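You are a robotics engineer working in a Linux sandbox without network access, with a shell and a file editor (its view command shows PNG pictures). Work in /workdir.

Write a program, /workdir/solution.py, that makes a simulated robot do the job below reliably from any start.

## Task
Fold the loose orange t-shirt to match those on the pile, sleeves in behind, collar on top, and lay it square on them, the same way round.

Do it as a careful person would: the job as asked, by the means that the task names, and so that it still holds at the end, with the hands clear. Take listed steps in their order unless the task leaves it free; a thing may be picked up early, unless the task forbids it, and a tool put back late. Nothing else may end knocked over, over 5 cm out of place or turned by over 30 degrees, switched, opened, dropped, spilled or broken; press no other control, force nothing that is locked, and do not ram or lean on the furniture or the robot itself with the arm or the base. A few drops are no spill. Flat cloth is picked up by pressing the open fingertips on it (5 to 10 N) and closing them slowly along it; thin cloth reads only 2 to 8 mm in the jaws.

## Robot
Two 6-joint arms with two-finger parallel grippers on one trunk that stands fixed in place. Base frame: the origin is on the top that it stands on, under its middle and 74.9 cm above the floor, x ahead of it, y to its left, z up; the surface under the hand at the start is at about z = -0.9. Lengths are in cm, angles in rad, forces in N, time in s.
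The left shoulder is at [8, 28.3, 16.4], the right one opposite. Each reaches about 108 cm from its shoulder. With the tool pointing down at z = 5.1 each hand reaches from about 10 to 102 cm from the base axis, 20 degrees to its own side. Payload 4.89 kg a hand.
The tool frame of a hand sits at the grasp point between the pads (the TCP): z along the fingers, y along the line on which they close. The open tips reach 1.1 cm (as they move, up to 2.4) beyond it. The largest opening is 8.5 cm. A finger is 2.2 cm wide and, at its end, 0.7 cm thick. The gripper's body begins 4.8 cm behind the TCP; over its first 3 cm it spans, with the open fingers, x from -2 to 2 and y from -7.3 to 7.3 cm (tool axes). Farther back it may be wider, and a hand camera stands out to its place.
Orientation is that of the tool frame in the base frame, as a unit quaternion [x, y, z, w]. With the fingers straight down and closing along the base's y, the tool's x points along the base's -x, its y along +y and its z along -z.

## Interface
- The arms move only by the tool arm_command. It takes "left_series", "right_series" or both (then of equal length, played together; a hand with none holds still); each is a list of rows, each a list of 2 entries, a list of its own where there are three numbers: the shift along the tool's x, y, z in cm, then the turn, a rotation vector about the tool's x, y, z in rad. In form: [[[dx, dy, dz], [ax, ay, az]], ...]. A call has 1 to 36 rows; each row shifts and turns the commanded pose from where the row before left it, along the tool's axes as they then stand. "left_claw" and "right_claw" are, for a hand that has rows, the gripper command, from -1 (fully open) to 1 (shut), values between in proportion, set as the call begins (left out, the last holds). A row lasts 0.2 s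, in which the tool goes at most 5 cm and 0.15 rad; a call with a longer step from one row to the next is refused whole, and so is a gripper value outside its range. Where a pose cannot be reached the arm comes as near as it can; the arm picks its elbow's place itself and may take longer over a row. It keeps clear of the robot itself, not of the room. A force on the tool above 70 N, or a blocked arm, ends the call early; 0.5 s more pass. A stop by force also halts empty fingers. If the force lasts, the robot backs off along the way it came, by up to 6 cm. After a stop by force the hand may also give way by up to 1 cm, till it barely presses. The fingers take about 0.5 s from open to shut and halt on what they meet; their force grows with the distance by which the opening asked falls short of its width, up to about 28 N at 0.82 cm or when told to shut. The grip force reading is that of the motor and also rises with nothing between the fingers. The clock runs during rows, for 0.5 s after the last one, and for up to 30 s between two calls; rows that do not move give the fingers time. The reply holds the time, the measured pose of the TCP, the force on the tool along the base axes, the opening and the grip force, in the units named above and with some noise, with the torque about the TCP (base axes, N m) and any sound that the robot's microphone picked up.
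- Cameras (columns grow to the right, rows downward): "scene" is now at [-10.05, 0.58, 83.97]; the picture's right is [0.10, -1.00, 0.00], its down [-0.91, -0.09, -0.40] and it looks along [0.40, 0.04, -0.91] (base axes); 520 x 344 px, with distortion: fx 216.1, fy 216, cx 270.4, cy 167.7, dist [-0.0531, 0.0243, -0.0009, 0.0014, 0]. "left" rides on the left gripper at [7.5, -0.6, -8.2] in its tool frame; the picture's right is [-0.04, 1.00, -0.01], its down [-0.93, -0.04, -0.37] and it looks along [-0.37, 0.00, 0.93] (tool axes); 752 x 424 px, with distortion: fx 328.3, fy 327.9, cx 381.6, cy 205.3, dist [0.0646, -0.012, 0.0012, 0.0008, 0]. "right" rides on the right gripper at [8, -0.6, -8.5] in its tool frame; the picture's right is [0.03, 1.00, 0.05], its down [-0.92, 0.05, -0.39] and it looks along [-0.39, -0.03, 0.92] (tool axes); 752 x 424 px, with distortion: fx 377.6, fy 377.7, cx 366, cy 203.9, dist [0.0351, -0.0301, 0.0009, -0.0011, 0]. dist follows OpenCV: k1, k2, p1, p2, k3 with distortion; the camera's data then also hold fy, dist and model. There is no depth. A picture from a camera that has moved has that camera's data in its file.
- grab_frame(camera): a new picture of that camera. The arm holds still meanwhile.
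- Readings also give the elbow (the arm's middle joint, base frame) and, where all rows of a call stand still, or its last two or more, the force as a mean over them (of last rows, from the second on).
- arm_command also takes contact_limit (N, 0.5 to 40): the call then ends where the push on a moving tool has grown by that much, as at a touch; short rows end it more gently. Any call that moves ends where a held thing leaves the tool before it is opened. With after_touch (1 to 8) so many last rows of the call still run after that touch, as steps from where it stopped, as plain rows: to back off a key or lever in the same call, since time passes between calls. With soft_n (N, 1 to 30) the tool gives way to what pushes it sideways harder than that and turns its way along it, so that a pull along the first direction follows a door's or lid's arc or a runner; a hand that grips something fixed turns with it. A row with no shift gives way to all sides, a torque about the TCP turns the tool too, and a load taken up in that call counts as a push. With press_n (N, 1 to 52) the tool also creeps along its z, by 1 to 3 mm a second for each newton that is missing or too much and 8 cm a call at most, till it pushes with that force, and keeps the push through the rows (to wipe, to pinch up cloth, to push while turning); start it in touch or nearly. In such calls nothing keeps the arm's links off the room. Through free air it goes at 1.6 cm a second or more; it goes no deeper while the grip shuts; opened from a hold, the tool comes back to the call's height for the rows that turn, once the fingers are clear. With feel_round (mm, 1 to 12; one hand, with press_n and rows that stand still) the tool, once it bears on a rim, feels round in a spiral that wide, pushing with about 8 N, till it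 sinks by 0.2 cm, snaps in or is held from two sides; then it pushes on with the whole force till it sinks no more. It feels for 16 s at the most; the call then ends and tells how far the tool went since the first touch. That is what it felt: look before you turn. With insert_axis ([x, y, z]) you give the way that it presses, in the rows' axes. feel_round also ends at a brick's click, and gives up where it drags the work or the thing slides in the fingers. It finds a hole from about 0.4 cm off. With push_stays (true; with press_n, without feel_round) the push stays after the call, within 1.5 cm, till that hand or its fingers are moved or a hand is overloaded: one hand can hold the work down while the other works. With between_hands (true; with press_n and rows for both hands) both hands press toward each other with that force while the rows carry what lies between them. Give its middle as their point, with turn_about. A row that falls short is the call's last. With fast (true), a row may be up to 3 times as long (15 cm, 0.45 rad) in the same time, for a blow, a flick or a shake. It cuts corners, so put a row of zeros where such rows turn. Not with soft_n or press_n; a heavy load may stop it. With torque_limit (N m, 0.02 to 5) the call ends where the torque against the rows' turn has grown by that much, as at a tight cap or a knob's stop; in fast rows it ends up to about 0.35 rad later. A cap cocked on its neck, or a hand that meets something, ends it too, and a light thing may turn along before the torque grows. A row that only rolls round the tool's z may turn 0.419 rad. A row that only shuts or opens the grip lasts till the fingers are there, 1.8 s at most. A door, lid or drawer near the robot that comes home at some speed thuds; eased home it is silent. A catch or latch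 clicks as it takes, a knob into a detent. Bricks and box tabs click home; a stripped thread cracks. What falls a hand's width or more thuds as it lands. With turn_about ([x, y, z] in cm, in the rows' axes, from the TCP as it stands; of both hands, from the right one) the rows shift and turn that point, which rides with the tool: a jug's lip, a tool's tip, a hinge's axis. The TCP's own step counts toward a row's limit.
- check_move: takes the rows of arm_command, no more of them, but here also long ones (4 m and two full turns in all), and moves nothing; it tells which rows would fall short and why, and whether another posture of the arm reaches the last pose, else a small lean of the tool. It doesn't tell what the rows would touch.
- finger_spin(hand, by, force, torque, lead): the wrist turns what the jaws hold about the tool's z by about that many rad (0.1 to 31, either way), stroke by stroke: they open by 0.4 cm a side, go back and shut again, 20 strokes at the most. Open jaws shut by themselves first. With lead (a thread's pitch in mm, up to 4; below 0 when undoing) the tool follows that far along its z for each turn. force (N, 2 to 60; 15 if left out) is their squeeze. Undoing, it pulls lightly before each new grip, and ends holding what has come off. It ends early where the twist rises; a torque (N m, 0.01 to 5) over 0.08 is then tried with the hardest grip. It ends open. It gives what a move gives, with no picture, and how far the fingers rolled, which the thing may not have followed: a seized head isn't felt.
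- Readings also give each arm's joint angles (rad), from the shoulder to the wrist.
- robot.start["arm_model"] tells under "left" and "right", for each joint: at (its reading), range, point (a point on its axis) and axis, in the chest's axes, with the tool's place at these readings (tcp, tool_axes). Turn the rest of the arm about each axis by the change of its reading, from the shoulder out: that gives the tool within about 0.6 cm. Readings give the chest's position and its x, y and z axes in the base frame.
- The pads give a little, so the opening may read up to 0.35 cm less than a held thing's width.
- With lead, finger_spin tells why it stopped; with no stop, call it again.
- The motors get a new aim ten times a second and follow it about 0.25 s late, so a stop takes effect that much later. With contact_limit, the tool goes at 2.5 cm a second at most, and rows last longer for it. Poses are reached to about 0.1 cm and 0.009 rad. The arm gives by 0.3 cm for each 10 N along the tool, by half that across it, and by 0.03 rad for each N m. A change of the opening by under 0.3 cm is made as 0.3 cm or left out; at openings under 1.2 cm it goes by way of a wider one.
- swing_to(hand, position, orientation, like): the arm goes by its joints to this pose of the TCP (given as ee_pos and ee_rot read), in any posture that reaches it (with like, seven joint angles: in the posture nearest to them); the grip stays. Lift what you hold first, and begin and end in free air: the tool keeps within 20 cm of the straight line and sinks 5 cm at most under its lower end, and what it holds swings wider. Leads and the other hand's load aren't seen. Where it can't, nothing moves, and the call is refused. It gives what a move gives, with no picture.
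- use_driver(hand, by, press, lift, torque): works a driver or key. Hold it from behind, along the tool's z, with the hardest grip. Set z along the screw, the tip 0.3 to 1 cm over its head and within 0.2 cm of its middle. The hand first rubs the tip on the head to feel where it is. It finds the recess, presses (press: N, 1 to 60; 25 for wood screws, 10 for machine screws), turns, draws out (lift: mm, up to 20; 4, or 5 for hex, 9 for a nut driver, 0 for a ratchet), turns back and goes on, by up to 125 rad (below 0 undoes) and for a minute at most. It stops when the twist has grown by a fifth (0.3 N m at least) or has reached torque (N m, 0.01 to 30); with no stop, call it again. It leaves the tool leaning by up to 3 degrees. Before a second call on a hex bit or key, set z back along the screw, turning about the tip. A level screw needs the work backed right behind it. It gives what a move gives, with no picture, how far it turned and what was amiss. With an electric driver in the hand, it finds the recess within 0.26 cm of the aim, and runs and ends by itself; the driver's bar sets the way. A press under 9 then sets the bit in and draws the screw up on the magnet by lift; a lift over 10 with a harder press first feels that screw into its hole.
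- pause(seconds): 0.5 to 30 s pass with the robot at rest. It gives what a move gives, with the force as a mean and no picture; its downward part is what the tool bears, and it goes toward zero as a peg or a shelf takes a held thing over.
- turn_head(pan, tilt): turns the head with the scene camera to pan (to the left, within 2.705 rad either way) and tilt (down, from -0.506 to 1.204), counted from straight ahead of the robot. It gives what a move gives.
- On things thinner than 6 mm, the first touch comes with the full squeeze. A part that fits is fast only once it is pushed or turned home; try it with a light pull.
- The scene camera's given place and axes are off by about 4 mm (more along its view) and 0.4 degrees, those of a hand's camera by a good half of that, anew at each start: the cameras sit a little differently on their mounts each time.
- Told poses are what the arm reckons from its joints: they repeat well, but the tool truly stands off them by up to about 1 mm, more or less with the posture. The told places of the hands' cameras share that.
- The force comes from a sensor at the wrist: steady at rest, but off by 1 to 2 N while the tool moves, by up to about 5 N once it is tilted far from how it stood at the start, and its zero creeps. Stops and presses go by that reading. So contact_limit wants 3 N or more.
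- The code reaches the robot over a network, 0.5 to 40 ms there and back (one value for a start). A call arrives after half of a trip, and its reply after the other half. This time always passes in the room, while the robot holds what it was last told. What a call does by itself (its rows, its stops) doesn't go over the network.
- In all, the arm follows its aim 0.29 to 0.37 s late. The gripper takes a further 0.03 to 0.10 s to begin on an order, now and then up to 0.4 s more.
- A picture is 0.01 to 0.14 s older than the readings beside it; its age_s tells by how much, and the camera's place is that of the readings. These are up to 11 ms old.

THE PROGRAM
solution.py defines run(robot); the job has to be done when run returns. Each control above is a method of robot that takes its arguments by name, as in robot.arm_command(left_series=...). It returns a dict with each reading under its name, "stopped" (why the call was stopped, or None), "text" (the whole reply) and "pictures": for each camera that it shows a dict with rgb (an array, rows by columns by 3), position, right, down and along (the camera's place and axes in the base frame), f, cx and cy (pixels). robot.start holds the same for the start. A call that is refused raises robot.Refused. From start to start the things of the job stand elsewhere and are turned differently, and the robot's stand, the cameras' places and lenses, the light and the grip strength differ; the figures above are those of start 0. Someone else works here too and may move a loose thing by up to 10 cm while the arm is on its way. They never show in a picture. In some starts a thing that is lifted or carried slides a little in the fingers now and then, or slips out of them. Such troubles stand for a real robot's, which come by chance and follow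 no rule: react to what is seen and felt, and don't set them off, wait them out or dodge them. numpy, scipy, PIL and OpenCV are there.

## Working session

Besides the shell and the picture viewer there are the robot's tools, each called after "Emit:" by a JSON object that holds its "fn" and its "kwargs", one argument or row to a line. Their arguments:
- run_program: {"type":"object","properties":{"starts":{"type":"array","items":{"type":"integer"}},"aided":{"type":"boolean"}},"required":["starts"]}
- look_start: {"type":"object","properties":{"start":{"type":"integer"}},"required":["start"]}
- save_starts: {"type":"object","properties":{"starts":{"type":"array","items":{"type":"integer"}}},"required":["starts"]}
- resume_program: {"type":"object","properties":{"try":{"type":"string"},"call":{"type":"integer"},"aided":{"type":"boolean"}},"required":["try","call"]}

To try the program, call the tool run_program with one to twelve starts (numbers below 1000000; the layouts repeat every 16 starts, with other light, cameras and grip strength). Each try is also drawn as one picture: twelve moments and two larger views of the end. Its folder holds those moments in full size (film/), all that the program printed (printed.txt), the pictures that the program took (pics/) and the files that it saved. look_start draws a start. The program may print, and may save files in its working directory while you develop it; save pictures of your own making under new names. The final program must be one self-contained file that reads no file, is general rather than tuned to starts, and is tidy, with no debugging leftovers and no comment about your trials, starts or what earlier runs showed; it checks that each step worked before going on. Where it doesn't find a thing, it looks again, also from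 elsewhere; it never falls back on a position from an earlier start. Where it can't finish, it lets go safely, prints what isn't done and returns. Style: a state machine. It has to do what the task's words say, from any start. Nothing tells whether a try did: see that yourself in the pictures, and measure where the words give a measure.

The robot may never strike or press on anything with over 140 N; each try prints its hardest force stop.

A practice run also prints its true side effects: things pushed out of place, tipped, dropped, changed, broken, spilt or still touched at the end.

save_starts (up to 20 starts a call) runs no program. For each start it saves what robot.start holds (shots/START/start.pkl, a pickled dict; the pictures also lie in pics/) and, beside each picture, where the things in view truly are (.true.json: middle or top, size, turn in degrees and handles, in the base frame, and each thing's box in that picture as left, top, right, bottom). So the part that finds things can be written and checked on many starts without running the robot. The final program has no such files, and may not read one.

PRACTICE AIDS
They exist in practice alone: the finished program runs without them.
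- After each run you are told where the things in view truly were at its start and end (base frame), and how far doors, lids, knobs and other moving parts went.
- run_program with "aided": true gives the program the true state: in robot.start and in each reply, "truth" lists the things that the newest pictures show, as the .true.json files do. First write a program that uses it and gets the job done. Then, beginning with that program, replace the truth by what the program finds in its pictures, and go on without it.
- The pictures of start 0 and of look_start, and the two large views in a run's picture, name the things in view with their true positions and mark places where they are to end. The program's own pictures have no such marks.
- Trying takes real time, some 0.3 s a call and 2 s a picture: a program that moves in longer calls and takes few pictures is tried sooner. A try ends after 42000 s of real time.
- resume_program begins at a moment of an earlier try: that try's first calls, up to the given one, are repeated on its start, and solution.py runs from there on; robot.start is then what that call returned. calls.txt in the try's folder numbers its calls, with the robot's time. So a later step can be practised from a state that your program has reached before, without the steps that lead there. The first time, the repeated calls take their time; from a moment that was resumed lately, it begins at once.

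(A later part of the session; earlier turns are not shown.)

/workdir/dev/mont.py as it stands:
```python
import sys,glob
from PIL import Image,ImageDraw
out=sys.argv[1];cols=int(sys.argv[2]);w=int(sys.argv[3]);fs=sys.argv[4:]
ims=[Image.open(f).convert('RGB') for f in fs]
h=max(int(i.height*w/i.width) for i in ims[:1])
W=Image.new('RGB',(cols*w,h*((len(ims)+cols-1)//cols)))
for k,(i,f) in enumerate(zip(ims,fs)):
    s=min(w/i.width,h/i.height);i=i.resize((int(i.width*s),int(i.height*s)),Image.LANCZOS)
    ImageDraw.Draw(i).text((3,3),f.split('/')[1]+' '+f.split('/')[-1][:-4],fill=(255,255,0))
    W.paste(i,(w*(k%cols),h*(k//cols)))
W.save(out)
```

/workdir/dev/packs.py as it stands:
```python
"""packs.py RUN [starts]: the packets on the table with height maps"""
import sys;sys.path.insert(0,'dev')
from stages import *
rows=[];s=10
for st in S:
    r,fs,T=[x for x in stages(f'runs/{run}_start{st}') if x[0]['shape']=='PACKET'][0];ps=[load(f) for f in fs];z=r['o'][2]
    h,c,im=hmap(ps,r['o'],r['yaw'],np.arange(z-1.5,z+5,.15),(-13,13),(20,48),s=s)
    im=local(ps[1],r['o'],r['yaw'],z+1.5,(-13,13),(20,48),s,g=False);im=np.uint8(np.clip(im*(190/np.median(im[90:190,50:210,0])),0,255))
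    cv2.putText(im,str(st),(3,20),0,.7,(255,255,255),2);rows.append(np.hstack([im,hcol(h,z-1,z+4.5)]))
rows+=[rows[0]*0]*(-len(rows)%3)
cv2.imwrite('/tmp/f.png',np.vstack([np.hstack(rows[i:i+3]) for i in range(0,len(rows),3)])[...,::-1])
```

```bash
cd /workdir && cat src/g_*.py; cat dev/mk.py dev/v30.py dev/logger.py dev/res.py dev/x2.py; cat /tmp/x.py | tail -5
```

```text
# ---------------------------------------------------------------- the job

EDGE_TOLERANCE = 2.5


class Job:
    """The state machine: each state is a method that does one step and returns the next state."""

    MAX_ROUNDS = 14

    def __init__(self, robot):
        self.robot, self.planner = robot, Planner(robot.start)
        self.hands = Hands(robot, self.planner)
        self.eyes = Eyes(self.hands)
        self.table, self.laid = 0.0, False
        self.rounds, self.attempts = 0, Counter()
        self.shirt = self.pile = self.overview = self.carrier = None
        self.left_to_do = "fold the shirt and lay it on the pile"

    def run(self):
        after_trouble = {self.let_go: self.take_stock, self.stand_clear: None}
        state = self.take_stock
        while state:
            try:
                state = state()
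            except (Trouble, self.robot.Refused) as trouble:
                print(f"{state.__name__}: {trouble}")
                state = after_trouble.get(state, self.let_go)
        print(f"Not done: {self.left_to_do}." if self.left_to_do else "The shirt lies folded on the pile.")

    # States

    def take_stock(self):
        self.rounds += 1
        if self.rounds > self.MAX_ROUNDS:
            return self.stand_clear
        return self.inspect if self.laid else self.survey

    def survey(self):
        """Finds pile and shirt, and chooses the step that the shirt's shape calls for."""
        pile = None
        for self.overview in self.eyes.overviews():
            if not pile or pile.agreement < LEAST_AGREEMENT:
                pile = find(self.overview, [PILE], self.table, self.pile)
            if pile.agreement >= LEAST_AGREEMENT:
                shirt = find(self.overview, STAGES, self.table, self.shirt, pile)
                if shirt.agreement >= LEAST_AGREEMENT:
                    break
        else:
            self.shirt = self.pile = None
            raise Trouble("the pile and a flat or folded shirt are not both to be seen")
        self.pile = self.planner.pile = pile
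        self.shirt = self.eyes.measure(shirt, level_known=shirt.shape is not FACE_UP)
        self.table = self.shirt.frame.origin[2]
        self.attempts[self.shirt.shape] += 1
        if reaches_into(self.shirt, self.pile):
            return self.draw_clear
        steps = {FACE_UP: self.turn_over, STRIP: self.fold_hem, PACKET: self.take_up}
        return steps.get(self.shirt.shape, self.fold_side)

    def draw_clear(self):
        """Draws a shirt that lies partly in the pile gently away from it; stops if the pile comes along."""
        path = draw_path(self.shirt, self.pile)
        options = [option for hand in HANDS for option in self.planner.alone(hand, path, LEANING_GRIPS)]
        _, paths, hand = self.reach_for(options, opening=4)
        self.hands.pinch([hand], least=0.08)
        self.hands.follow({hand: paths[hand][2:-2]}, step=1)
        self.release({hand: paths[hand]}, opening=4)
        if has_moved(self.pile, self.overview, next(self.eyes.overviews()), margin=0):
            self.left_to_do += ", for it is caught in the pile and drags that along"
            return self.stand_clear
        return self.take_stock

    def turn_over(self):
        view = table_view(self.overview, self.table)
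        free = free_table(view, self.shirt, self.pile, [arm.base for arm in self.planner.arms.values()])
        options = turn_over_options(self.planner, self.shirt.frame, self.pile.frame,
                                    spots(view, free, self.shirt.frame))
        _, paths, result = self.reach_for(options, opening=6)
        self.hands.pinch(HANDS, least=0.15)
        self.hands.follow(part(paths, 2, -LAYING_POSES - 1), step=3)
        self.hands.stay(HANDS, 4)
        self.hands.follow(part(paths, -LAYING_POSES - 1, -2), step=2.6)
        self.release(paths, opening=2.5)
        self.shirt = result
        return self.take_stock

    def fold_side(self):
        inset = min(0.8 * (self.attempts[self.shirt.shape] - 1), 2.4)
        options = [option for side in self.shirt.shape.open_sides
                   for option in self.planner.share(side_paths(self.shirt.frame, side, inset), LEANING_GRIPS)]
        paths = self.reach_for(options, opening=4).paths
        self.hands.pinch(HANDS, least=0.08)
        self.hands.follow(part(paths, 2, -2), step=3)
        self.release(paths, opening=2.5)
        return self.take_stock

    def fold_hem(self):
        options = [option._replace(score=option.score + 5 * tilt) for tilt in (0.5, 0.25, 0.0) for option
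                   in self.planner.share(hem_paths(self.shirt.frame, self.shirt.stretch[1], tilt), HEM_GRIPS)]
        paths = self.reach_for(options, opening=HEM_BITE + 1.7).paths
        self.hands.scoop({hand: path[2] for hand, path in paths.items()}, least=0.15)
        self.hands.follow(part(paths, 3, -2), step=2.8)
        self.release(paths, opening=3)
        return self.take_stock

    def take_up(self):
        self.left_to_do = "lay the folded shirt on the pile"
        self.pile = self.planner.pile = self.eyes.measure(self.pile, level_known=False)
        options = lift_options(self.planner, self.shirt.frame, lay_scores(self.planner, self.pile.frame))
        _, paths, self.carrier = self.reach_for(options, opening=PACKET_BITE + 1.7)
        hand, _ = self.carrier
        self.hands.scoop({hand: paths[hand][2]}, least=0.6)
        self.hands.follow({hand: paths[hand][3:]}, step=2.1)
        return self.lay_down

    def lay_down(self):
        hand, grip = self.carrier
        path = self.hands.begin(lay_options(self.planner, self.pile.frame, hand, grip), laden=hand).paths[hand]
        self.hands.stay([hand], 3)
        if has_moved(self.pile, self.overview, self.eyes.picture("scene", laden=hand)):
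            raise Trouble("the pile has been moved")
        laying, releasing = np.split(path[1:], [-len(RELEASE_OPENINGS)])
        self.hands.follow({hand: laying}, step=2.1)
        self.laid = True
        for opening in sorted(set(RELEASE_OPENINGS)):
            self.hands.follow({hand: releasing[np.equal(RELEASE_OPENINGS, opening)]}, step=1.4, opening=opening)
        return self.smooth

    def smooth(self):
        _, paths, hand = self.hands.begin(pat_options(self.planner, self.pile.frame), FULL_OPENING)
        for first in range(0, len(paths[hand]), 3):
            self.hands.follow({hand: paths[hand][first + 1]}, step=1, contact_limit=15)
            self.hands.follow({hand: paths[hand][first + 2:first + 4]})
        return self.take_stock

    def inspect(self):
        """Checks that the pile has grown by a shirt that lies square on it, the same way round."""
        pile = self.pile.frame
        pictures = self.eyes.look_down(Sighting(STACK, pile), STEREO_OFFSETS)
        if STACK.thickness + stereo_rise(pictures, STACK, pile) < PILE.thickness + 0.7:
            self.laid = False
            raise Trouble("the pile has not grown")
        top, excess = fit(pictures[-1], STACK, pile), overhang(pictures[-1], pile)
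        turn = abs(top.frame.yaw - pile.yaw)
        print(f"The shirt is turned by {np.degrees(turn):.0f} degrees and overhangs the pile by {excess:.1f} cm.")
        square = top.agreement > 0.85 and turn < 0.17 and excess < EDGE_TOLERANCE
        self.left_to_do = None if square else "set the shirt square on the pile"
        return self.stand_clear

    def let_go(self):
        self.hands.put_back()
        return self.take_stock

    def stand_clear(self):
        self.hands.park(self.planner.raised)

    # Steps that the states share

    def reach_for(self, options, opening):
        """Sets the fingers on the shirt for the best option in reach, and makes sure that it still lies there."""
        option = self.hands.begin(options, opening)
        self.hands.touch({hand: path[1] for hand, path in option.paths.items() if path.ndim == 2})
        if has_moved(self.shirt, self.overview, self.eyes.picture("scene")):
            raise Trouble("the shirt has been moved")
        return option

    def release(self, paths, opening):
        self.hands.stay(paths, 1, opening)
        self.hands.follow(part(paths, -2, None), step=1.7)


def part(paths, first, last):
    return {hand: path[first:last] for hand, path in paths.items()}


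def run(robot):
    Job(robot).run()
"""mk.py [variant file]: development build"""
import sys,glob,pickle
K={}
for f in glob.glob('shots/*/start.pkl'):
    d=pickle.load(open(f,'rb'));K[d['pictures']['scene']['f'],d['pictures']['scene']['cx']]=int(f.split('/')[1])
s=''.join(open(f).read() for f in sorted(glob.glob('src/*.py'))+['dev/logger.py'])+f'\nKEY={K}\n'
for f in sys.argv[1:]: s+=open(f).read()
open('solution.py','w').write(s)
_ins=Job.inspect
def inspect(s):
    r=_ins(s);_seen('MEASURE',Sighting(STACK,s.pile.frame));return r
Job.inspect=inspect
Job.MAX_ROUNDS=8


# ---- development logging
import time as _time, pickle as _pickle, traceback as _tb
_T0=_time.time();_REC=[]
def _log(*a):
    with open('log.txt','a') as f: print('[%4.0f]'%(_time.time()-_T0),*a,file=f)
def _rec(**k): _REC.append(k);_pickle.dump(_REC,open('rec.pkl','wb'))
def _name(s): return [k for k,v in {**globals(),'HALF-':HALF[-1],'HALF+':HALF[1]}.items() if v is s][0]
class _Proxy:
    def __init__(s,r): s.r=r;s.start=r.start;s.Refused=r.Refused;s.n=0
    def __getattr__(s,name):
        def call(**k):
            s.n+=1;r=getattr(s.r,name)(**k)
            if name=='arm_command':
                _log(s.n,'t=%.0f'%r['t'],{a:(len(b) if 'series' in a else round(b,2)) for a,b in k.items()},(r['stopped'] or '')[:70],*['| %s %s F%s w%s'%(h[0],r[h+'_ee_pos'],r[h+'_force'],r[h+'_gripper_width']) for h in HANDS if h+'_series' in k], r['text'].split('head pan')[1].split('\n',1)[-1][:200].replace('\n',' '))
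            if name=='check_move' and 'would fall short' in r['text']: _log(s.n,'CHECK',r['text'][:400].replace('\n',' '))
            if name=='grab_frame':
                _log(s.n,'pic',k['camera']);_rec(kind='pic',n=s.n,cam=k['camera'],truth=r.get('truth'))
            return r
        return call
def _wrap(cls,name,after):
    f=getattr(cls,name)
    @functools.wraps(f)
    def g(s,*a,**k):
        if after is None: _log('STATE',name)
        r=f(s,*a,**k)
        if after: after(s,r,*a)
        return r
    setattr(cls,name,g)
def _seen(tag,t):
    _log(tag,_name(t.shape),t.frame(*t.shape.middle).round(1),round(np.degrees(t.frame.yaw)),'agree %.2f'%t.agreement,np.round(t.stretch,1))
    _rec(kind=tag,shape=_name(t.shape),o=t.frame.origin.copy(),yaw=t.frame.yaw,agree=t.agreement,stretch=t.stretch)
for _n in [n for n in vars(Job) if callable(getattr(Job,n)) and n not in('__init__','run')]: _wrap(Job,_n,None)
_wrap(Eyes,'measure',lambda s,r,*a:_seen('MEASURE',r))
_wrap(Hands,'begin',lambda s,r,*a:_log('BEGIN %.1f'%r.score,{h:np.atleast_2d(p)[[0,-min(2,len(p))],3:].round(2).tolist() for h,p in r.paths.items() if p.ndim==2}))
for _n in ('pinch','scoop'): _wrap(Hands,_n,lambda s,r,hs,*a:_log('GRIP',[(s.opening(h),round(float(s.pose(h)[2]),2)) for h in hs]))
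_find=find
def find(*a,**k):
    r=_find(*a,**k);_seen('FIND',r);return r
_look=Eyes.look_down
Eyes.look_down=lambda s,t,o:_look(s,t,[-8,0])
def _stack_look(s):
    t=s.pile._replace(shape=STACK);_seen('MEASURE',fit(s.eyes.look_down(t,0)[-1],STACK,t.frame))
def _variant(k): pass
def run(robot):
    p=robot.start.get('pictures',{}).get('scene');k=p and KEY.get((p['f'],p['cx']));_variant(k)
    try: Job(_Proxy(robot)).run()
    except Exception: _log('CRASH',_tb.format_exc());print('crash')
"""res.py TRYDIR START experiment.py : build for resume_program; the experiment defines exp(job)"""
import sys,os,pickle
d,k,e=sys.argv[1:]
st=pickle.load(open(f'shots/{k}/start.pkl','rb'))
import numpy as np
def plain(x):
    if isinstance(x,dict): return {k:plain(v) for k,v in x.items() if k not in('rgb','text','truth')}
    return x.tolist() if isinstance(x,np.ndarray) else x
Q=[r for r in pickle.load(open(f'runs/{d}/rec.pkl','rb')) if r['kind']in('MEASURE','FIND') and r['shape']=='PILE'][-1]
open('/tmp/v.py','w').write(f'START={plain(st)!r}\nQ=Frame({Q["o"].tolist()},{Q["yaw"]})\n'+'''
def truth(s,tag=''):
    _stack_look(s);T=[r for r in _REC if r['kind']=='pic'][-1]['truth'];L=lambda p:str((Q.local(np.array(p))[...,:2]).round(1).tolist()).replace(' ','')
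    t=[t for t in T if t['name']=='orange t-shirt'][0];P=[t for t in T if t['name'][0]=='f']
    print(tag,'top %.1f'%(t['top_z']-Q.origin[2]-5.4),'c',L(t['centre']),'neck',L(t['neck']),L(t['corners']),'pile',*[L(p['centre']) for p in P[:1]])
def run(robot):
    p=_Proxy(robot);now=p.start;p.start=START;s=Job(p);s.hands.reading=now
    s.pile=s.planner.pile=Sighting(PILE,Q,1.0);_seen('MEASURE',s.pile)
    try: exp(s)
    except Exception: print(_tb.format_exc())
'''+open(e).read())
os.system('python dev/mk.py /tmp/v.py')
def exp(s):
    H=s.hands;hand=[h for h in HANDS if H.opening(h)<3][0];P=H.pose(hand);tilt=.6
    def by(l,h,lean,opening=.9):
        reach, half = finger_reach(opening), opening / 2 + 0.7
        return Q.pose(0, l - reach * np.sin(lean) + half * np.cos(lean),5.4 + h + reach * np.cos(lean) + half * np.sin(lean), np.pi / 2, lean_l=-lean)
    path=np.vstack([[by(*p) for p in DOWN],lay_path(Q,.6)[8:]]);path[:,3]=P[3]+wrap(2*(path[0,3]-P[3]))/2
    lean=(P[4:]@Q.across[:2])*Q.across[:2];path[:,4:]+=lean;path[:,:2]+=2.4*lean
    H.follow({hand:path[0]},step=1);H.stay([hand],2)
    H.follow({hand:path[1:-7]},step=STEP)
    H.follow({hand:path[-7]},step=1.4,opening=3.5);H.follow({hand:path[-6]},step=1.4,opening=6);H.follow({hand:path[-5:]},step=1.4,opening=8.5)
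    truth(s)
STEP=2.1
def line(start,top,end,bow):
    return np.linspace((start,top,0),(end,1.5,.6),7)+np.outer(np.sin(np.linspace(0,np.pi,7)),(-bow,bow,0))
    truth(s)
STEP=2.1
def line(start,top,end,bow):
    return np.linspace((start,top,0),(end,1.5,.6),7)+np.outer(np.sin(np.linspace(0,np.pi,7)),(-bow,bow,0))
DOWN=np.vstack([(48,19,0),(47.5,15,0),line(42,13,28.7,1)])
```

```bash
cd /workdir && for s in 1021 1026 1028 1032 1034; do echo $s; grep -A8 "STATE lay_down" runs/033_start$s/log.txt | grep "pic scene"; done; cat /tmp/x.py | tail -3; python dev/res.py 033_start1028 1028 /tmp/x.py; sed -n 100,110p runs/033_start1028/calls.txt
```

```text
1021
[2090] 104 pic scene
1026
[1870] 104 pic scene
1028
[1540] 103 pic scene
1032
[2074] 103 pic scene
1034
[2139] 106 pic scene
def line(start,top,end,bow):
    return np.linspace((start,top,0),(end,1.5,.6),7)+np.outer(np.sin(np.linspace(0,np.pi,7)),(-bow,bow,0))
DOWN=np.vstack([(48,19,0),(47.5,15,0),line(42,13,28.7,1)])
100 181.3 s arm_command
101 184.3 s arm_command
102 185.6 s arm_command
103 185.6 s grab_frame
104 189.0 s arm_command
105 190.1 s arm_command
106 191.5 s arm_command
107 195.0 s arm_command
108 195.1 s check_move
109 199.9 s arm_command
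110 202.6 s arm_command
```

```bash
cd /workdir && cat dev/final.py dev/util.py dev/insp.py; python dev/final.py 033
```

```text
"""final.py RUN [starts]: last look at the stack, with the pile outline and a height map"""
import sys;sys.path.insert(0,'dev')
from stages import *
half=[(7.6,23.4),(8.3,24.5),(8.85,34),(8.85,42.8),(6.6,43.8),(5.3,44.9),(2.7,43.8),(0,43.5)]
O=np.vstack([half,np.multiply(half,(-1,1))[::-1]]);rows=[];s=10
which=int(os.environ.get('W',-1))
for st in S:
    P=[x for x in stages(f'runs/{run}_start{st}') if x[0]['shape'] in('PILE','STACK')]
    if len(P)<2: continue
    Q=P[0][0];r,fs,T=P[which];ps=[load(f) for f in fs];z=Q['o'][2]+5.4
    h,c,im=hmap(ps,Q['o'],Q['yaw'],np.arange(z-1.5,z+5,.15),(-13,13),(20,48),s=s)
    im=local(ps[1],Q['o'],Q['yaw'],z+1.3,(-13,13),(20,48),s,g=False);im=np.uint8(np.clip(im*(190/np.median(im[90:190,50:210,0])),0,255))
    H=hcol(h,z-1,z+4.5)
    for x in (im,H): cv2.polylines(x,[np.int32(np.c_[O[:,0]+13,48-O[:,1]]*s)],True,(255,255,255))
    cv2.putText(im,str(st),(3,20),0,.7,(255,255,255),2);rows.append(np.hstack([im,H]))
    v=np.array([np.cos(Q['yaw']),np.sin(Q['yaw']),0]);A=np.array([[v[1],-v[0],0],v,[0,0,1]]);L=lambda p:((np.array(p)-Q['o'])@A.T-[0,0,5.4]).round(1).tolist()
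    t=[t for t in T or [] if t['name']=='orange t-shirt']
    if t: t=t[0];print(st,'top %.1f'%(t['top_z']-z),'centre',L(t['centre']),'neck',L(t['neck']),'corners',[c[:2] for c in L(t['corners'])])
rows+=[rows[0]*0]*(-len(rows)%3)
cv2.imwrite('/tmp/f.png',np.vstack([np.hstack(rows[i:i+3]) for i in range(0,len(rows),3)])[...,::-1])
import numpy as np, cv2, json, pickle
from PIL import Image
def load(path):
    d=json.load(open(path[:-4]+'.json'))
    d={k:(np.array(v) if isinstance(v,list) else v) for k,v in d.items()}
    d['rgb']=np.array(Image.open(path).convert('RGB'));return d
def project(p,P):
    P=np.asarray(P,float)-p['position']
    z=P@p['along'];x=P@p['right']/z;y=P@p['down']/z
    k1,k2,p1,p2,k3=p['dist'];r=x*x+y*y;g=1+k1*r+k2*r*r+k3*r**3
    u=p['f']*(x*g+2*p1*x*y+p2*(r+2*x*x))+p['cx'];v=p['fy']*(y*g+p1*(r+2*y*y)+2*p2*x*y)+p['cy']
    bad=(z<1)|(r>2.6)
    return np.where(bad,-99,u),np.where(bad,-99,v)
def top(p,z,x0=-15,x1=85,y0=-65,y1=65,s=8):
    X,Y=np.meshgrid(np.arange(x1,x0,-1/s),np.arange(y1,y0,-1/s),indexing='ij')
    u,v=project(p,np.stack([X,Y,X*0+z],-1))
    return cv2.remap(p['rgb'],u.astype('f4'),v.astype('f4'),cv2.INTER_CUBIC)
def grid(im,x0=-15,x1=85,y0=-65,y1=65,s=8,step=10):
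    im=im.copy()
    for x in range(int(np.ceil(x0/step))*step,int(x1)+1,step):
        r=int((x1-x)*s);im[r:r+1,::4]=255;cv2.putText(im,str(x),(0,r),0,.4,(255,255,0))
    for y in range(int(np.ceil(y0/step))*step,int(y1)+1,step):
        c=int((y1-y)*s);im[::4,c:c+1]=255;cv2.putText(im,str(y),(c,10),0,.4,(255,255,0))
    return im
def local(p,o,yaw,z,a=(-30,30),l=(-5,50),s=14,step=5,g=True):
    v=np.array([np.cos(yaw),np.sin(yaw)]);u=np.array([v[1],-v[0]])
    L,A=np.meshgrid(np.arange(l[1],l[0],-1/s),np.arange(a[0],a[1],1/s),indexing='ij')
    P=np.stack([o[0]+A*u[0]+L*v[0],o[1]+A*u[1]+L*v[1],A*0+z],-1)
    U,V=project(p,P);im=cv2.remap(p['rgb'],U.astype('f4'),V.astype('f4'),cv2.INTER_CUBIC)
    if g:
      for x in range(int(np.ceil(l[0]/step))*step+step,int(l[1])+1,step):
        r=int((l[1]-x)*s);im[r:r+1,::5]=255;cv2.putText(im,str(x),(0,r),0,.4,(255,255,0))
      for y in range(int(np.ceil(a[0]/step))*step,int(a[1]),step):
        c=int((y-a[0])*s);im[::5,c:c+1]=255;cv2.putText(im,str(y),(c,10),0,.4,(255,255,0))
    return im
def hmap(ps,o,yaw,zs,a=(-15,15),l=(-15,15),s=9,sig=.7):
    sc=[];ims=[]
    for z in zs:
        f=[]
        for p in ps:
            im=local(p,o,yaw,z,a,l,s,g=False);g=np.log(im.astype('f4').mean(2)+8)
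            g=cv2.GaussianBlur(g,(0,0),.09*s)-cv2.GaussianBlur(g,(0,0),.45*s)
            f.append(g/np.sqrt(cv2.GaussianBlur(g*g,(0,0),.5*s)+1e-6))
        sc.append(cv2.GaussianBlur(f[0]*f[1],(0,0),sig*s));ims.append(im)
    sc=np.array(sc);k=sc.argmax(0)
    k=cv2.medianBlur(k.astype('u1'),9).astype(int)
    return np.asarray(zs)[k],np.take_along_axis(sc,k[None],0)[0],np.take_along_axis(np.array(ims),k[None,...,None],0)[0]
def hcol(h,lo,hi): return cv2.applyColorMap(np.clip((h-lo)/(hi-lo)*255,0,255).astype('u1'),cv2.COLORMAP_TURBO)[...,::-1].copy()
import sys,glob,pickle,re;sys.path[:0]=['dev','/tmp']
import numpy as np, sol as S
from util import load
from scipy import ndimage
for run in sys.argv[1:]:
  for d in sorted(glob.glob(f'runs/{run}_start*')):
    R=pickle.load(open(d+'/rec.pkl','rb'));M=lambda n:[r for r in R if r['kind']=='MEASURE' and r['shape']==n]
    if not M('PILE') or not M('STACK'): continue
    Q=S.Frame(M('PILE')[0]['o'],M('PILE')[0]['yaw']);P=[r for r in R if r['kind']=='pic'];F=sorted(glob.glob(d+'/pics/*.png'))[3:]
    k=max(i for i,r in enumerate(P) if r['cam']!='scene');p=load(F[k]);p['robot']=np.zeros((0,4))
    v=S.View.of(p,S.STACK,Q,7);c=S.largest(ndimage.binary_opening(v.orange,iterations=2));X=np.c_[v.a[c],v.l[c]]
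    s=S.fit(p,S.STACK,Q);log=open(d+'/log.txt').read();g=re.findall(r'GRIP \[\(([\d.]+), [\d.]+\)\]',log)[-1]
    b=eval(re.findall(r'BEGIN \S+ (.*)',log.split('STATE lay_down')[-1].split('STATE smooth')[0])[-1]);b=np.array(list(b.values())[0]);tilt=-b[1,1:]@Q.along[:2];lean=b[1,1:]@Q.across[:2]
    r,gg,bl=np.moveaxis(v.rgb,-1,0);sun=S.largest(ndimage.binary_opening((gg>.75*r)&(bl<.72*gg)&(abs(v.a)<6),iterations=3))
    print(d[5:].replace('_start',' ').ljust(9),int(d.split('start')[1])%16,'strip %.1f pack %.1f'%(M('STRIP')[-1]['stretch'][1],M('PACKET')[-1]['stretch'][1]),'g',g,'t %.1f %.1f'%(tilt,lean),'| crease %.1f collar %.1f side %.1f'%(S.PILE.low[1]-X[:,1].min(),X[:,1].max()-S.PILE.high[1],abs(X[:,0]).max()-8.85),'sun %.1f %.1f'%(v.a[sun].mean(),v.l[sun].mean()-30.3),'yaw %.0f'%np.degrees(s.frame.yaw-Q.yaw))
6 top 2.4 centre [-0.3, 33.2, 0.8] neck [0.0, 44.9, 0.5] corners [[-7.7, 44.3], [-9.0, 24.6], [8.2, 23.6], [8.0, 44.3]]
1021 top 2.7 centre [0.0, 32.4, 0.7] neck [0.1, 44.3, 0.4] corners [[8.7, 42.8], [-5.1, 45.9], [-9.1, 23.5], [9.0, 24.0]]
1024 top 2.9 centre [0.1, 33.2, 1.1] neck [0.9, 43.8, 1.3] corners [[7.6, 43.0], [-6.7, 43.9], [-8.5, 25.7], [9.2, 24.8]]
1025 top 2.4 centre [-0.3, 34.4, 0.8] neck [-0.8, 46.1, -0.1] corners [[7.0, 46.0], [-5.7, 47.0], [-8.5, 25.1], [9.1, 25.2]]
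1026 top 3.1 centre [0.3, 33.9, 0.8] neck [1.4, 45.4, 0.1] corners [[-6.6, 45.2], [-8.7, 25.3], [8.9, 24.1], [8.9, 43.9]]
1028 top 3.2 centre [0.4, 34.7, 1.0] neck [2.1, 45.3, 0.3] corners [[-4.4, 46.3], [-8.1, 25.9], [8.1, 25.7], [7.1, 46.0]]
1032 top 2.7 centre [0.0, 33.2, 0.9] neck [1.8, 44.3, 0.9] corners [[-6.1, 45.0], [-9.8, 25.3], [8.2, 23.2], [9.4, 43.2]]
1034 top 2.5 centre [-0.3, 33.2, 0.9] neck [-2.2, 45.1, 0.5] corners [[-9.2, 43.7], [-8.0, 22.9], [9.9, 25.5], [2.9, 47.0]]
1035 top 2.7 centre [-0.4, 33.9, 0.8] neck [-0.5, 45.4, 0.6] corners [[-8.4, 44.7], [-9.3, 25.2], [8.5, 24.6], [4.8, 46.9]]
1036 top 3.0 centre [-0.7, 32.5, 0.9] neck [-1.1, 43.8, 0.9] corners [[7.3, 43.3], [-9.4, 41.7], [-8.4, 22.7], [8.9, 23.5]]
1038 top 3.1 centre [0.2, 33.0, 0.9] neck [-0.3, 43.8, 1.5] corners [[-7.3, 43.1], [-8.5, 23.8], [9.1, 23.9], [8.2, 43.0]]
1039 top 3.2 centre [0.3, 33.7, 0.8] neck [0.1, 45.7, 0.5] corners [[7.9, 44.3], [-7.9, 44.6], [-8.2, 24.9], [9.0, 25.0]]
```

View /tmp/f.png

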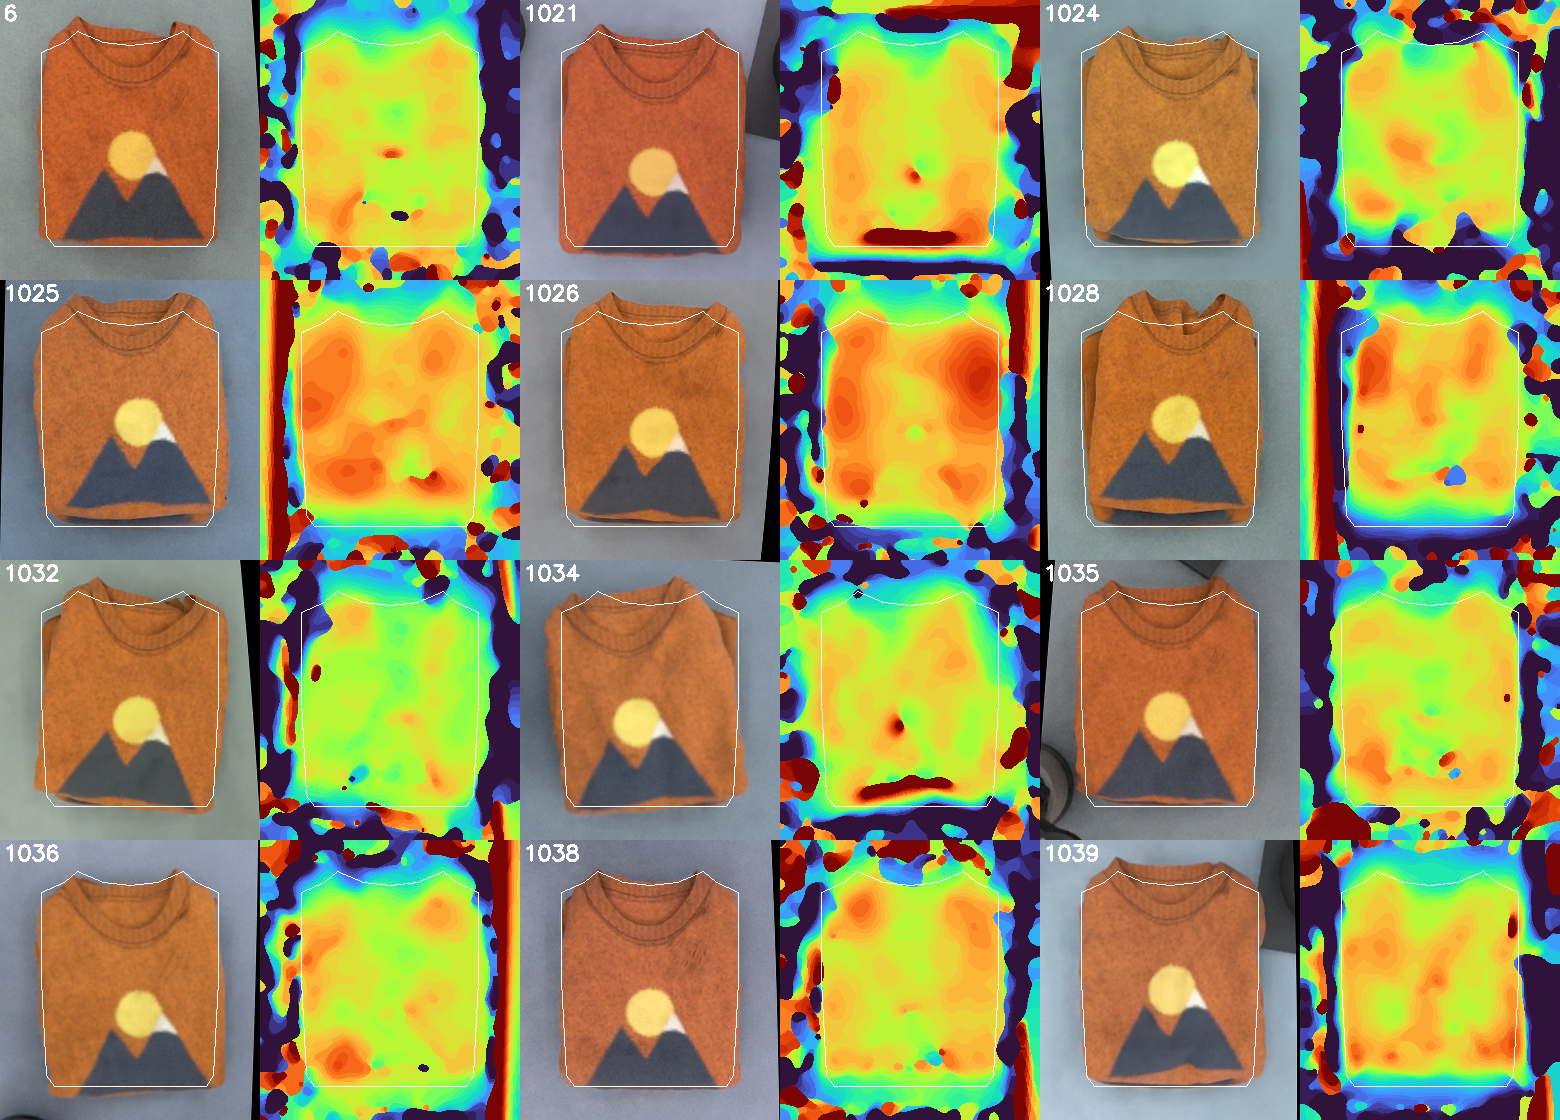

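Emit:
{"fn": "resume_program", "kwargs": {
  "try": "033_start1028",
  "call": 103,
  "aided": true
}}

```text
start 1028: the program ran to its end; ended at 204 s after 12 calls; force stops 0; side effects: none; picture: runs/037_start1028/film.png
truly, at the start (base frame, cm): orange t-shirt middle [27.1, 2.4, 0.0], its own corners (two of the hem, then the upper outer ends) [[3.1, -13.0, -0.1], [34.1, -25.3, 0.0], [54.8, 3.8, 0.0], [7.9, 22.3, 0.0]], the middle of its top edge [34.6, 21.3, -0.1], 100% lying open; folded orange t-shirt middle [55.9, -21.1, 4.7]; folded orange t-shirt middle [55.6, -20.6, 2.7]; folded orange t-shirt middle [55.5, -21.4, 0.7]
truly, at the end (base frame, cm): orange t-shirt middle [56.6, -20.3, 7.2], its own corners (two of the hem, then the upper outer ends) [[62.2, -10.8, 6.7], [65.8, -15.6, 6.6], [55.3, -14.5, 7.5], [63.1, -23.5, 8.1]], the middle of its top edge [65.7, -13.7, 5.3], 24% lying open; folded orange t-shirt middle [55.9, -21.1, 4.6]; folded orange t-shirt middle [55.6, -20.6, 2.7]; folded orange t-shirt middle [55.5, -21.4, 0.7]
 top 5.1 c [-0.1,34.9] neck [0.2,46.1] [[-5.9,46.8],[-7.9,26.0],[7.8,26.4],[6.9,46.4]] pile [0.1,33.8]
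```

```bash
cd /workdir && python dev/res.py 033_start1034 1034 /tmp/x.py; ls runs/037_start1028 runs/037_start1028/pics
```

```text
runs/037_start1028:
calls.txt
film
film.png
log.txt
pics
printed.txt
rec.pkl
solution.py

runs/037_start1028/pics:
127_scene.json
127_scene.png
138_right.json
138_right.png
140_right.json
140_right.png
```

Emit:
{"fn": "resume_program", "kwargs": {
  "try": "033_start1034",
  "call": 106,
  "aided": true
}}

```text
start 1034: the program ran to its end; ended at 217 s after 12 calls; force stops 0; side effects: none; picture: runs/038_start1034/film.png
truly, at the start (base frame, cm): orange t-shirt middle [28.7, 3.1, -0.4], its own corners (two of the hem, then the upper outer ends) [[53.7, -10.8, -0.5], [49.8, 22.3, -0.4], [14.5, 26.8, -0.4], [20.3, -23.3, -0.3]], the middle of its top edge [8.6, 0.8, -0.5], 100% lying open; folded orange t-shirt middle [34.8, 38.0, 4.3]; folded orange t-shirt middle [34.2, 38.1, 2.3]; folded orange t-shirt middle [34.8, 37.5, 0.4]
truly, at the end (base frame, cm): orange t-shirt middle [34.1, 37.9, 6.9], its own corners (two of the hem, then the upper outer ends) [[29.3, 48.0, 6.3], [35.1, 48.4, 7.0], [29.7, 38.4, 6.5], [39.8, 41.9, 7.7]], the middle of its top edge [31.9, 49.2, 6.4], 25% lying open; folded orange t-shirt middle [34.7, 38.0, 4.3]; folded orange t-shirt middle [34.2, 38.1, 2.3]; folded orange t-shirt middle [34.8, 37.5, 0.3]
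 top 4.2 c [-0.2,33.9] neck [-2.2,45.3] [[-9.2,44.0],[-7.9,23.9],[9.9,26.7],[4.7,46.5]] pile [0.4,34.0]
```

```bash
cd /workdir && python dev/res.py 033_start1032 1032 /tmp/x.py
```

```text
(no output)
```

Emit:
{"fn": "resume_program", "kwargs": {
  "try": "033_start1032",
  "call": 103,
  "aided": true
}}

```text
start 1032: the program ran to its end; ended at 201 s after 12 calls; force stops 0; side effects: none; picture: runs/039_start1032/film.png
truly, at the start (base frame, cm): orange t-shirt middle [39.0, -2.4, -0.8], its own corners (two of the hem, then the upper outer ends) [[12.3, 7.8, -0.8], [20.8, -24.4, -0.8], [56.4, -23.9, -0.7], [43.6, 24.9, -0.7]], the middle of its top edge [58.6, 2.7, -0.8], 100% lying open; folded orange t-shirt middle [46.6, -40.2, 4.0]; folded orange t-shirt middle [47.0, -39.7, 1.9]; folded orange t-shirt middle [46.2, -40.0, 0.0]
truly, at the end (base frame, cm): orange t-shirt middle [46.5, -40.2, 6.2], its own corners (two of the hem, then the upper outer ends) [[58.0, -42.1, 5.8], [53.7, -46.6, 6.5], [51.6, -36.1, 6.6], [44.8, -45.1, 5.8]], the middle of its top edge [56.8, -45.4, 5.4], 26% lying open; folded orange t-shirt middle [46.6, -40.2, 3.9]; folded orange t-shirt middle [47.0, -39.7, 1.9]; folded orange t-shirt middle [46.2, -40.0, 0.0]
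 top 4.8 c [0.2,33.8] neck [0.7,45.4] [[-7.1,45.5],[-9.2,25.8],[8.1,24.1],[9.1,44.0]] pile [0.1,33.9]
```

```bash
cd /workdir; python dev/mont.py /tmp/m.png 3 520 $(for d in 037_start1028 038_start1034 039_start1032; do ls runs/$d/pics/*.png | tail -1; done) $(for d in 037_start1028 038_start1034 039_start1032; do ls runs/$d/film/* | tail -1; done); grep -h "BEGIN\|GRIP" runs/033_start1034/log.txt | tail -8; ls runs/038_start1034/film
```

```text
[ 904] GRIP [(0.53, 2.35), (0.59, 2.41)]
[1039] BEGIN -2.3 {'right': [[0.68, 0.19, 0.15], [0.68, 0.19, 0.15]]}
[1047] BEGIN -3.9 {'right': [[-1.57, 0.0, -0.24], [-1.57, 0.0, -0.24]]}
[1057] BEGIN 4.0 {'left': [[-2.47, 0.08, -0.09], [-2.47, 0.0, 0.0]]}
[1362] GRIP [(1.01, 2.48)]
[2108] BEGIN 4.0 {'left': [[0.01, 0.0, 0.0], [0.01, 0.01, -0.6]]}
[2376] BEGIN 1.9 {'left': [[-1.56, 0.0, 0.0], [-1.56, 0.0, 0.0]]}
[2736] BEGIN -3.9 {'right': [[-1.56, 0.0, -0.24], [-1.56, 0.0, -0.24]]}
00_0s.png
01_24s.png
02_36s.png
03_58s.png
04_72s.png
05_92s.png
06_106s.png
07_127s.png
08_143s.png
09_169s.png
10_194s.png
11_217s.png
```

View /tmp/m.png

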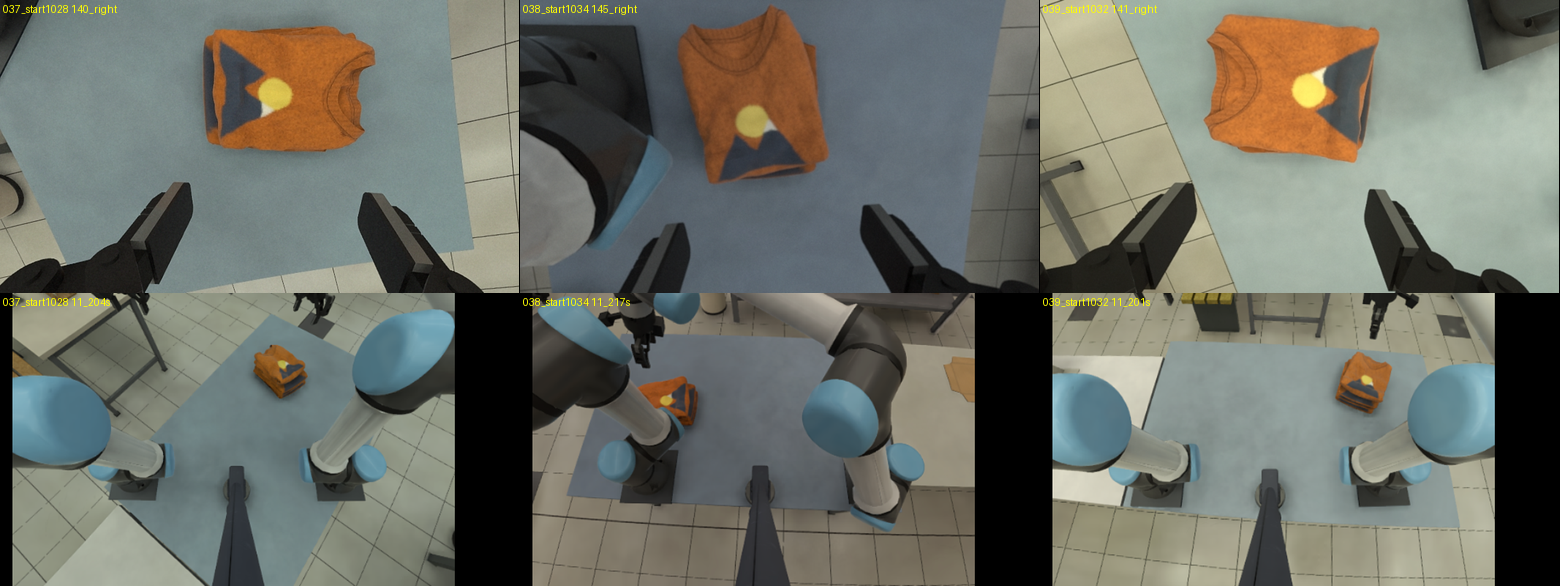

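```bash
cd /workdir && cat src/*.py > /tmp/sol.py; cat dev/hang2.py; python dev/hang2.py 033; python dev/packs.py 033 | tail -14
```

```text
import pickle,sys,glob,numpy as np;sys.path.insert(0,'/tmp');import sol as S
np.set_printoptions(precision=1,suppress=True,floatmode='fixed',sign=' ')
for d in sorted(sum((glob.glob(f'runs/{r}_*') for r in sys.argv[1:]),[])):
    R=pickle.load(open(d+'/rec.pkl','rb'));Q=[r for r in R if r['kind']=='MEASURE' and r['shape']=='PILE']
    if not Q: continue
    Q=S.Frame(Q[0]['o'],Q[0]['yaw']).moved(h=5.4);P=[r for r in R if r['kind']=='pic']
    T=lambda r:([t for t in r['truth'] if t['name']=='orange t-shirt']+[None])[0];h=T([r for r in P if r['cam']=='scene'][-1]);f=T(P[-1]);L=lambda p:Q.local(np.array(p))
    if h: print(d[5:].replace('_start',' ').ljust(8),'hang c',L(h['centre'])[:2],'neck',L(h['neck']),'hem',*L(h['own_corners'][:2]),'| c',L(f['centre'])[:2],'neck',L(f['neck'])[:2])
033 1021 hang c [-0.3 45.2] neck [-0.3 48.8  4.2] hem [-2.5 44.2  3.8] [  3.1  43.5   3.4] | c [  0.0  32.4] neck [  0.1  44.3]
033 1024 hang c [-0.0 45.0] neck [  0.1  48.3   5.2] hem [-3.1 44.1  2.6] [  1.1  44.9   3.5] | c [  0.1  33.2] neck [  0.9  43.8]
033 1025 hang c [-0.1 46.4] neck [-0.5 50.9  3.5] hem [-3.4 44.5  3.7] [  2.0  45.0   3.3] | c [-0.3 34.4] neck [-0.8 46.1]
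033 1026 hang c [  0.0  45.5] neck [  0.3  46.9   2.8] hem [-2.7 45.1  2.9] [  1.8  43.1   3.4] | c [  0.3  33.9] neck [  1.4  45.4]
033 1028 hang c [  0.1  45.4] neck [-0.3 46.5  2.7] hem [-2.8 45.3  2.7] [  0.8  44.4   3.3] | c [  0.4  34.7] neck [  2.1  45.3]
033 1032 hang c [  0.1  45.4] neck [  0.8  45.0   3.5] hem [-2.1 45.1  3.2] [  2.1  42.4   4.1] | c [  0.0  33.2] neck [  1.8  44.3]
033 1034 hang c [-0.4 45.0] neck [-2.1 48.2  3.3] hem [-4.0 44.5  3.9] [  0.8  44.2   3.6] | c [-0.3 33.2] neck [-2.2 45.1]
033 1035 hang c [-0.4 46.4] neck [-0.7 50.1  3.9] hem [-2.1 46.9  3.5] [  2.0  45.9   3.2] | c [-0.4 33.9] neck [-0.5 45.4]
033 1036 hang c [-0.6 45.0] neck [-0.9 47.6  4.3] hem [-4.0 42.8  4.0] [  2.0  43.6   3.6] | c [-0.7 32.5] neck [-1.1 43.8]
033 1038 hang c [  0.3  44.8] neck [  0.1  49.3   4.4] hem [-2.5 44.9  2.6] [  2.6  44.8   2.5] | c [  0.2  33.0] neck [-0.3 43.8]
033 1039 hang c [-0.4 45.2] neck [-0.4 49.5  3.9] hem [-2.9 44.1  3.5] [  1.0  42.9   3.6] | c [  0.3  33.7] neck [  0.1  45.7]
033 6    hang c [-0.2 44.9] neck [  0.3  46.3   3.4] hem [-2.6 45.2  3.8] [  1.3  43.3   4.0] | c [-0.3 33.2] neck [  0.0  44.9]
```

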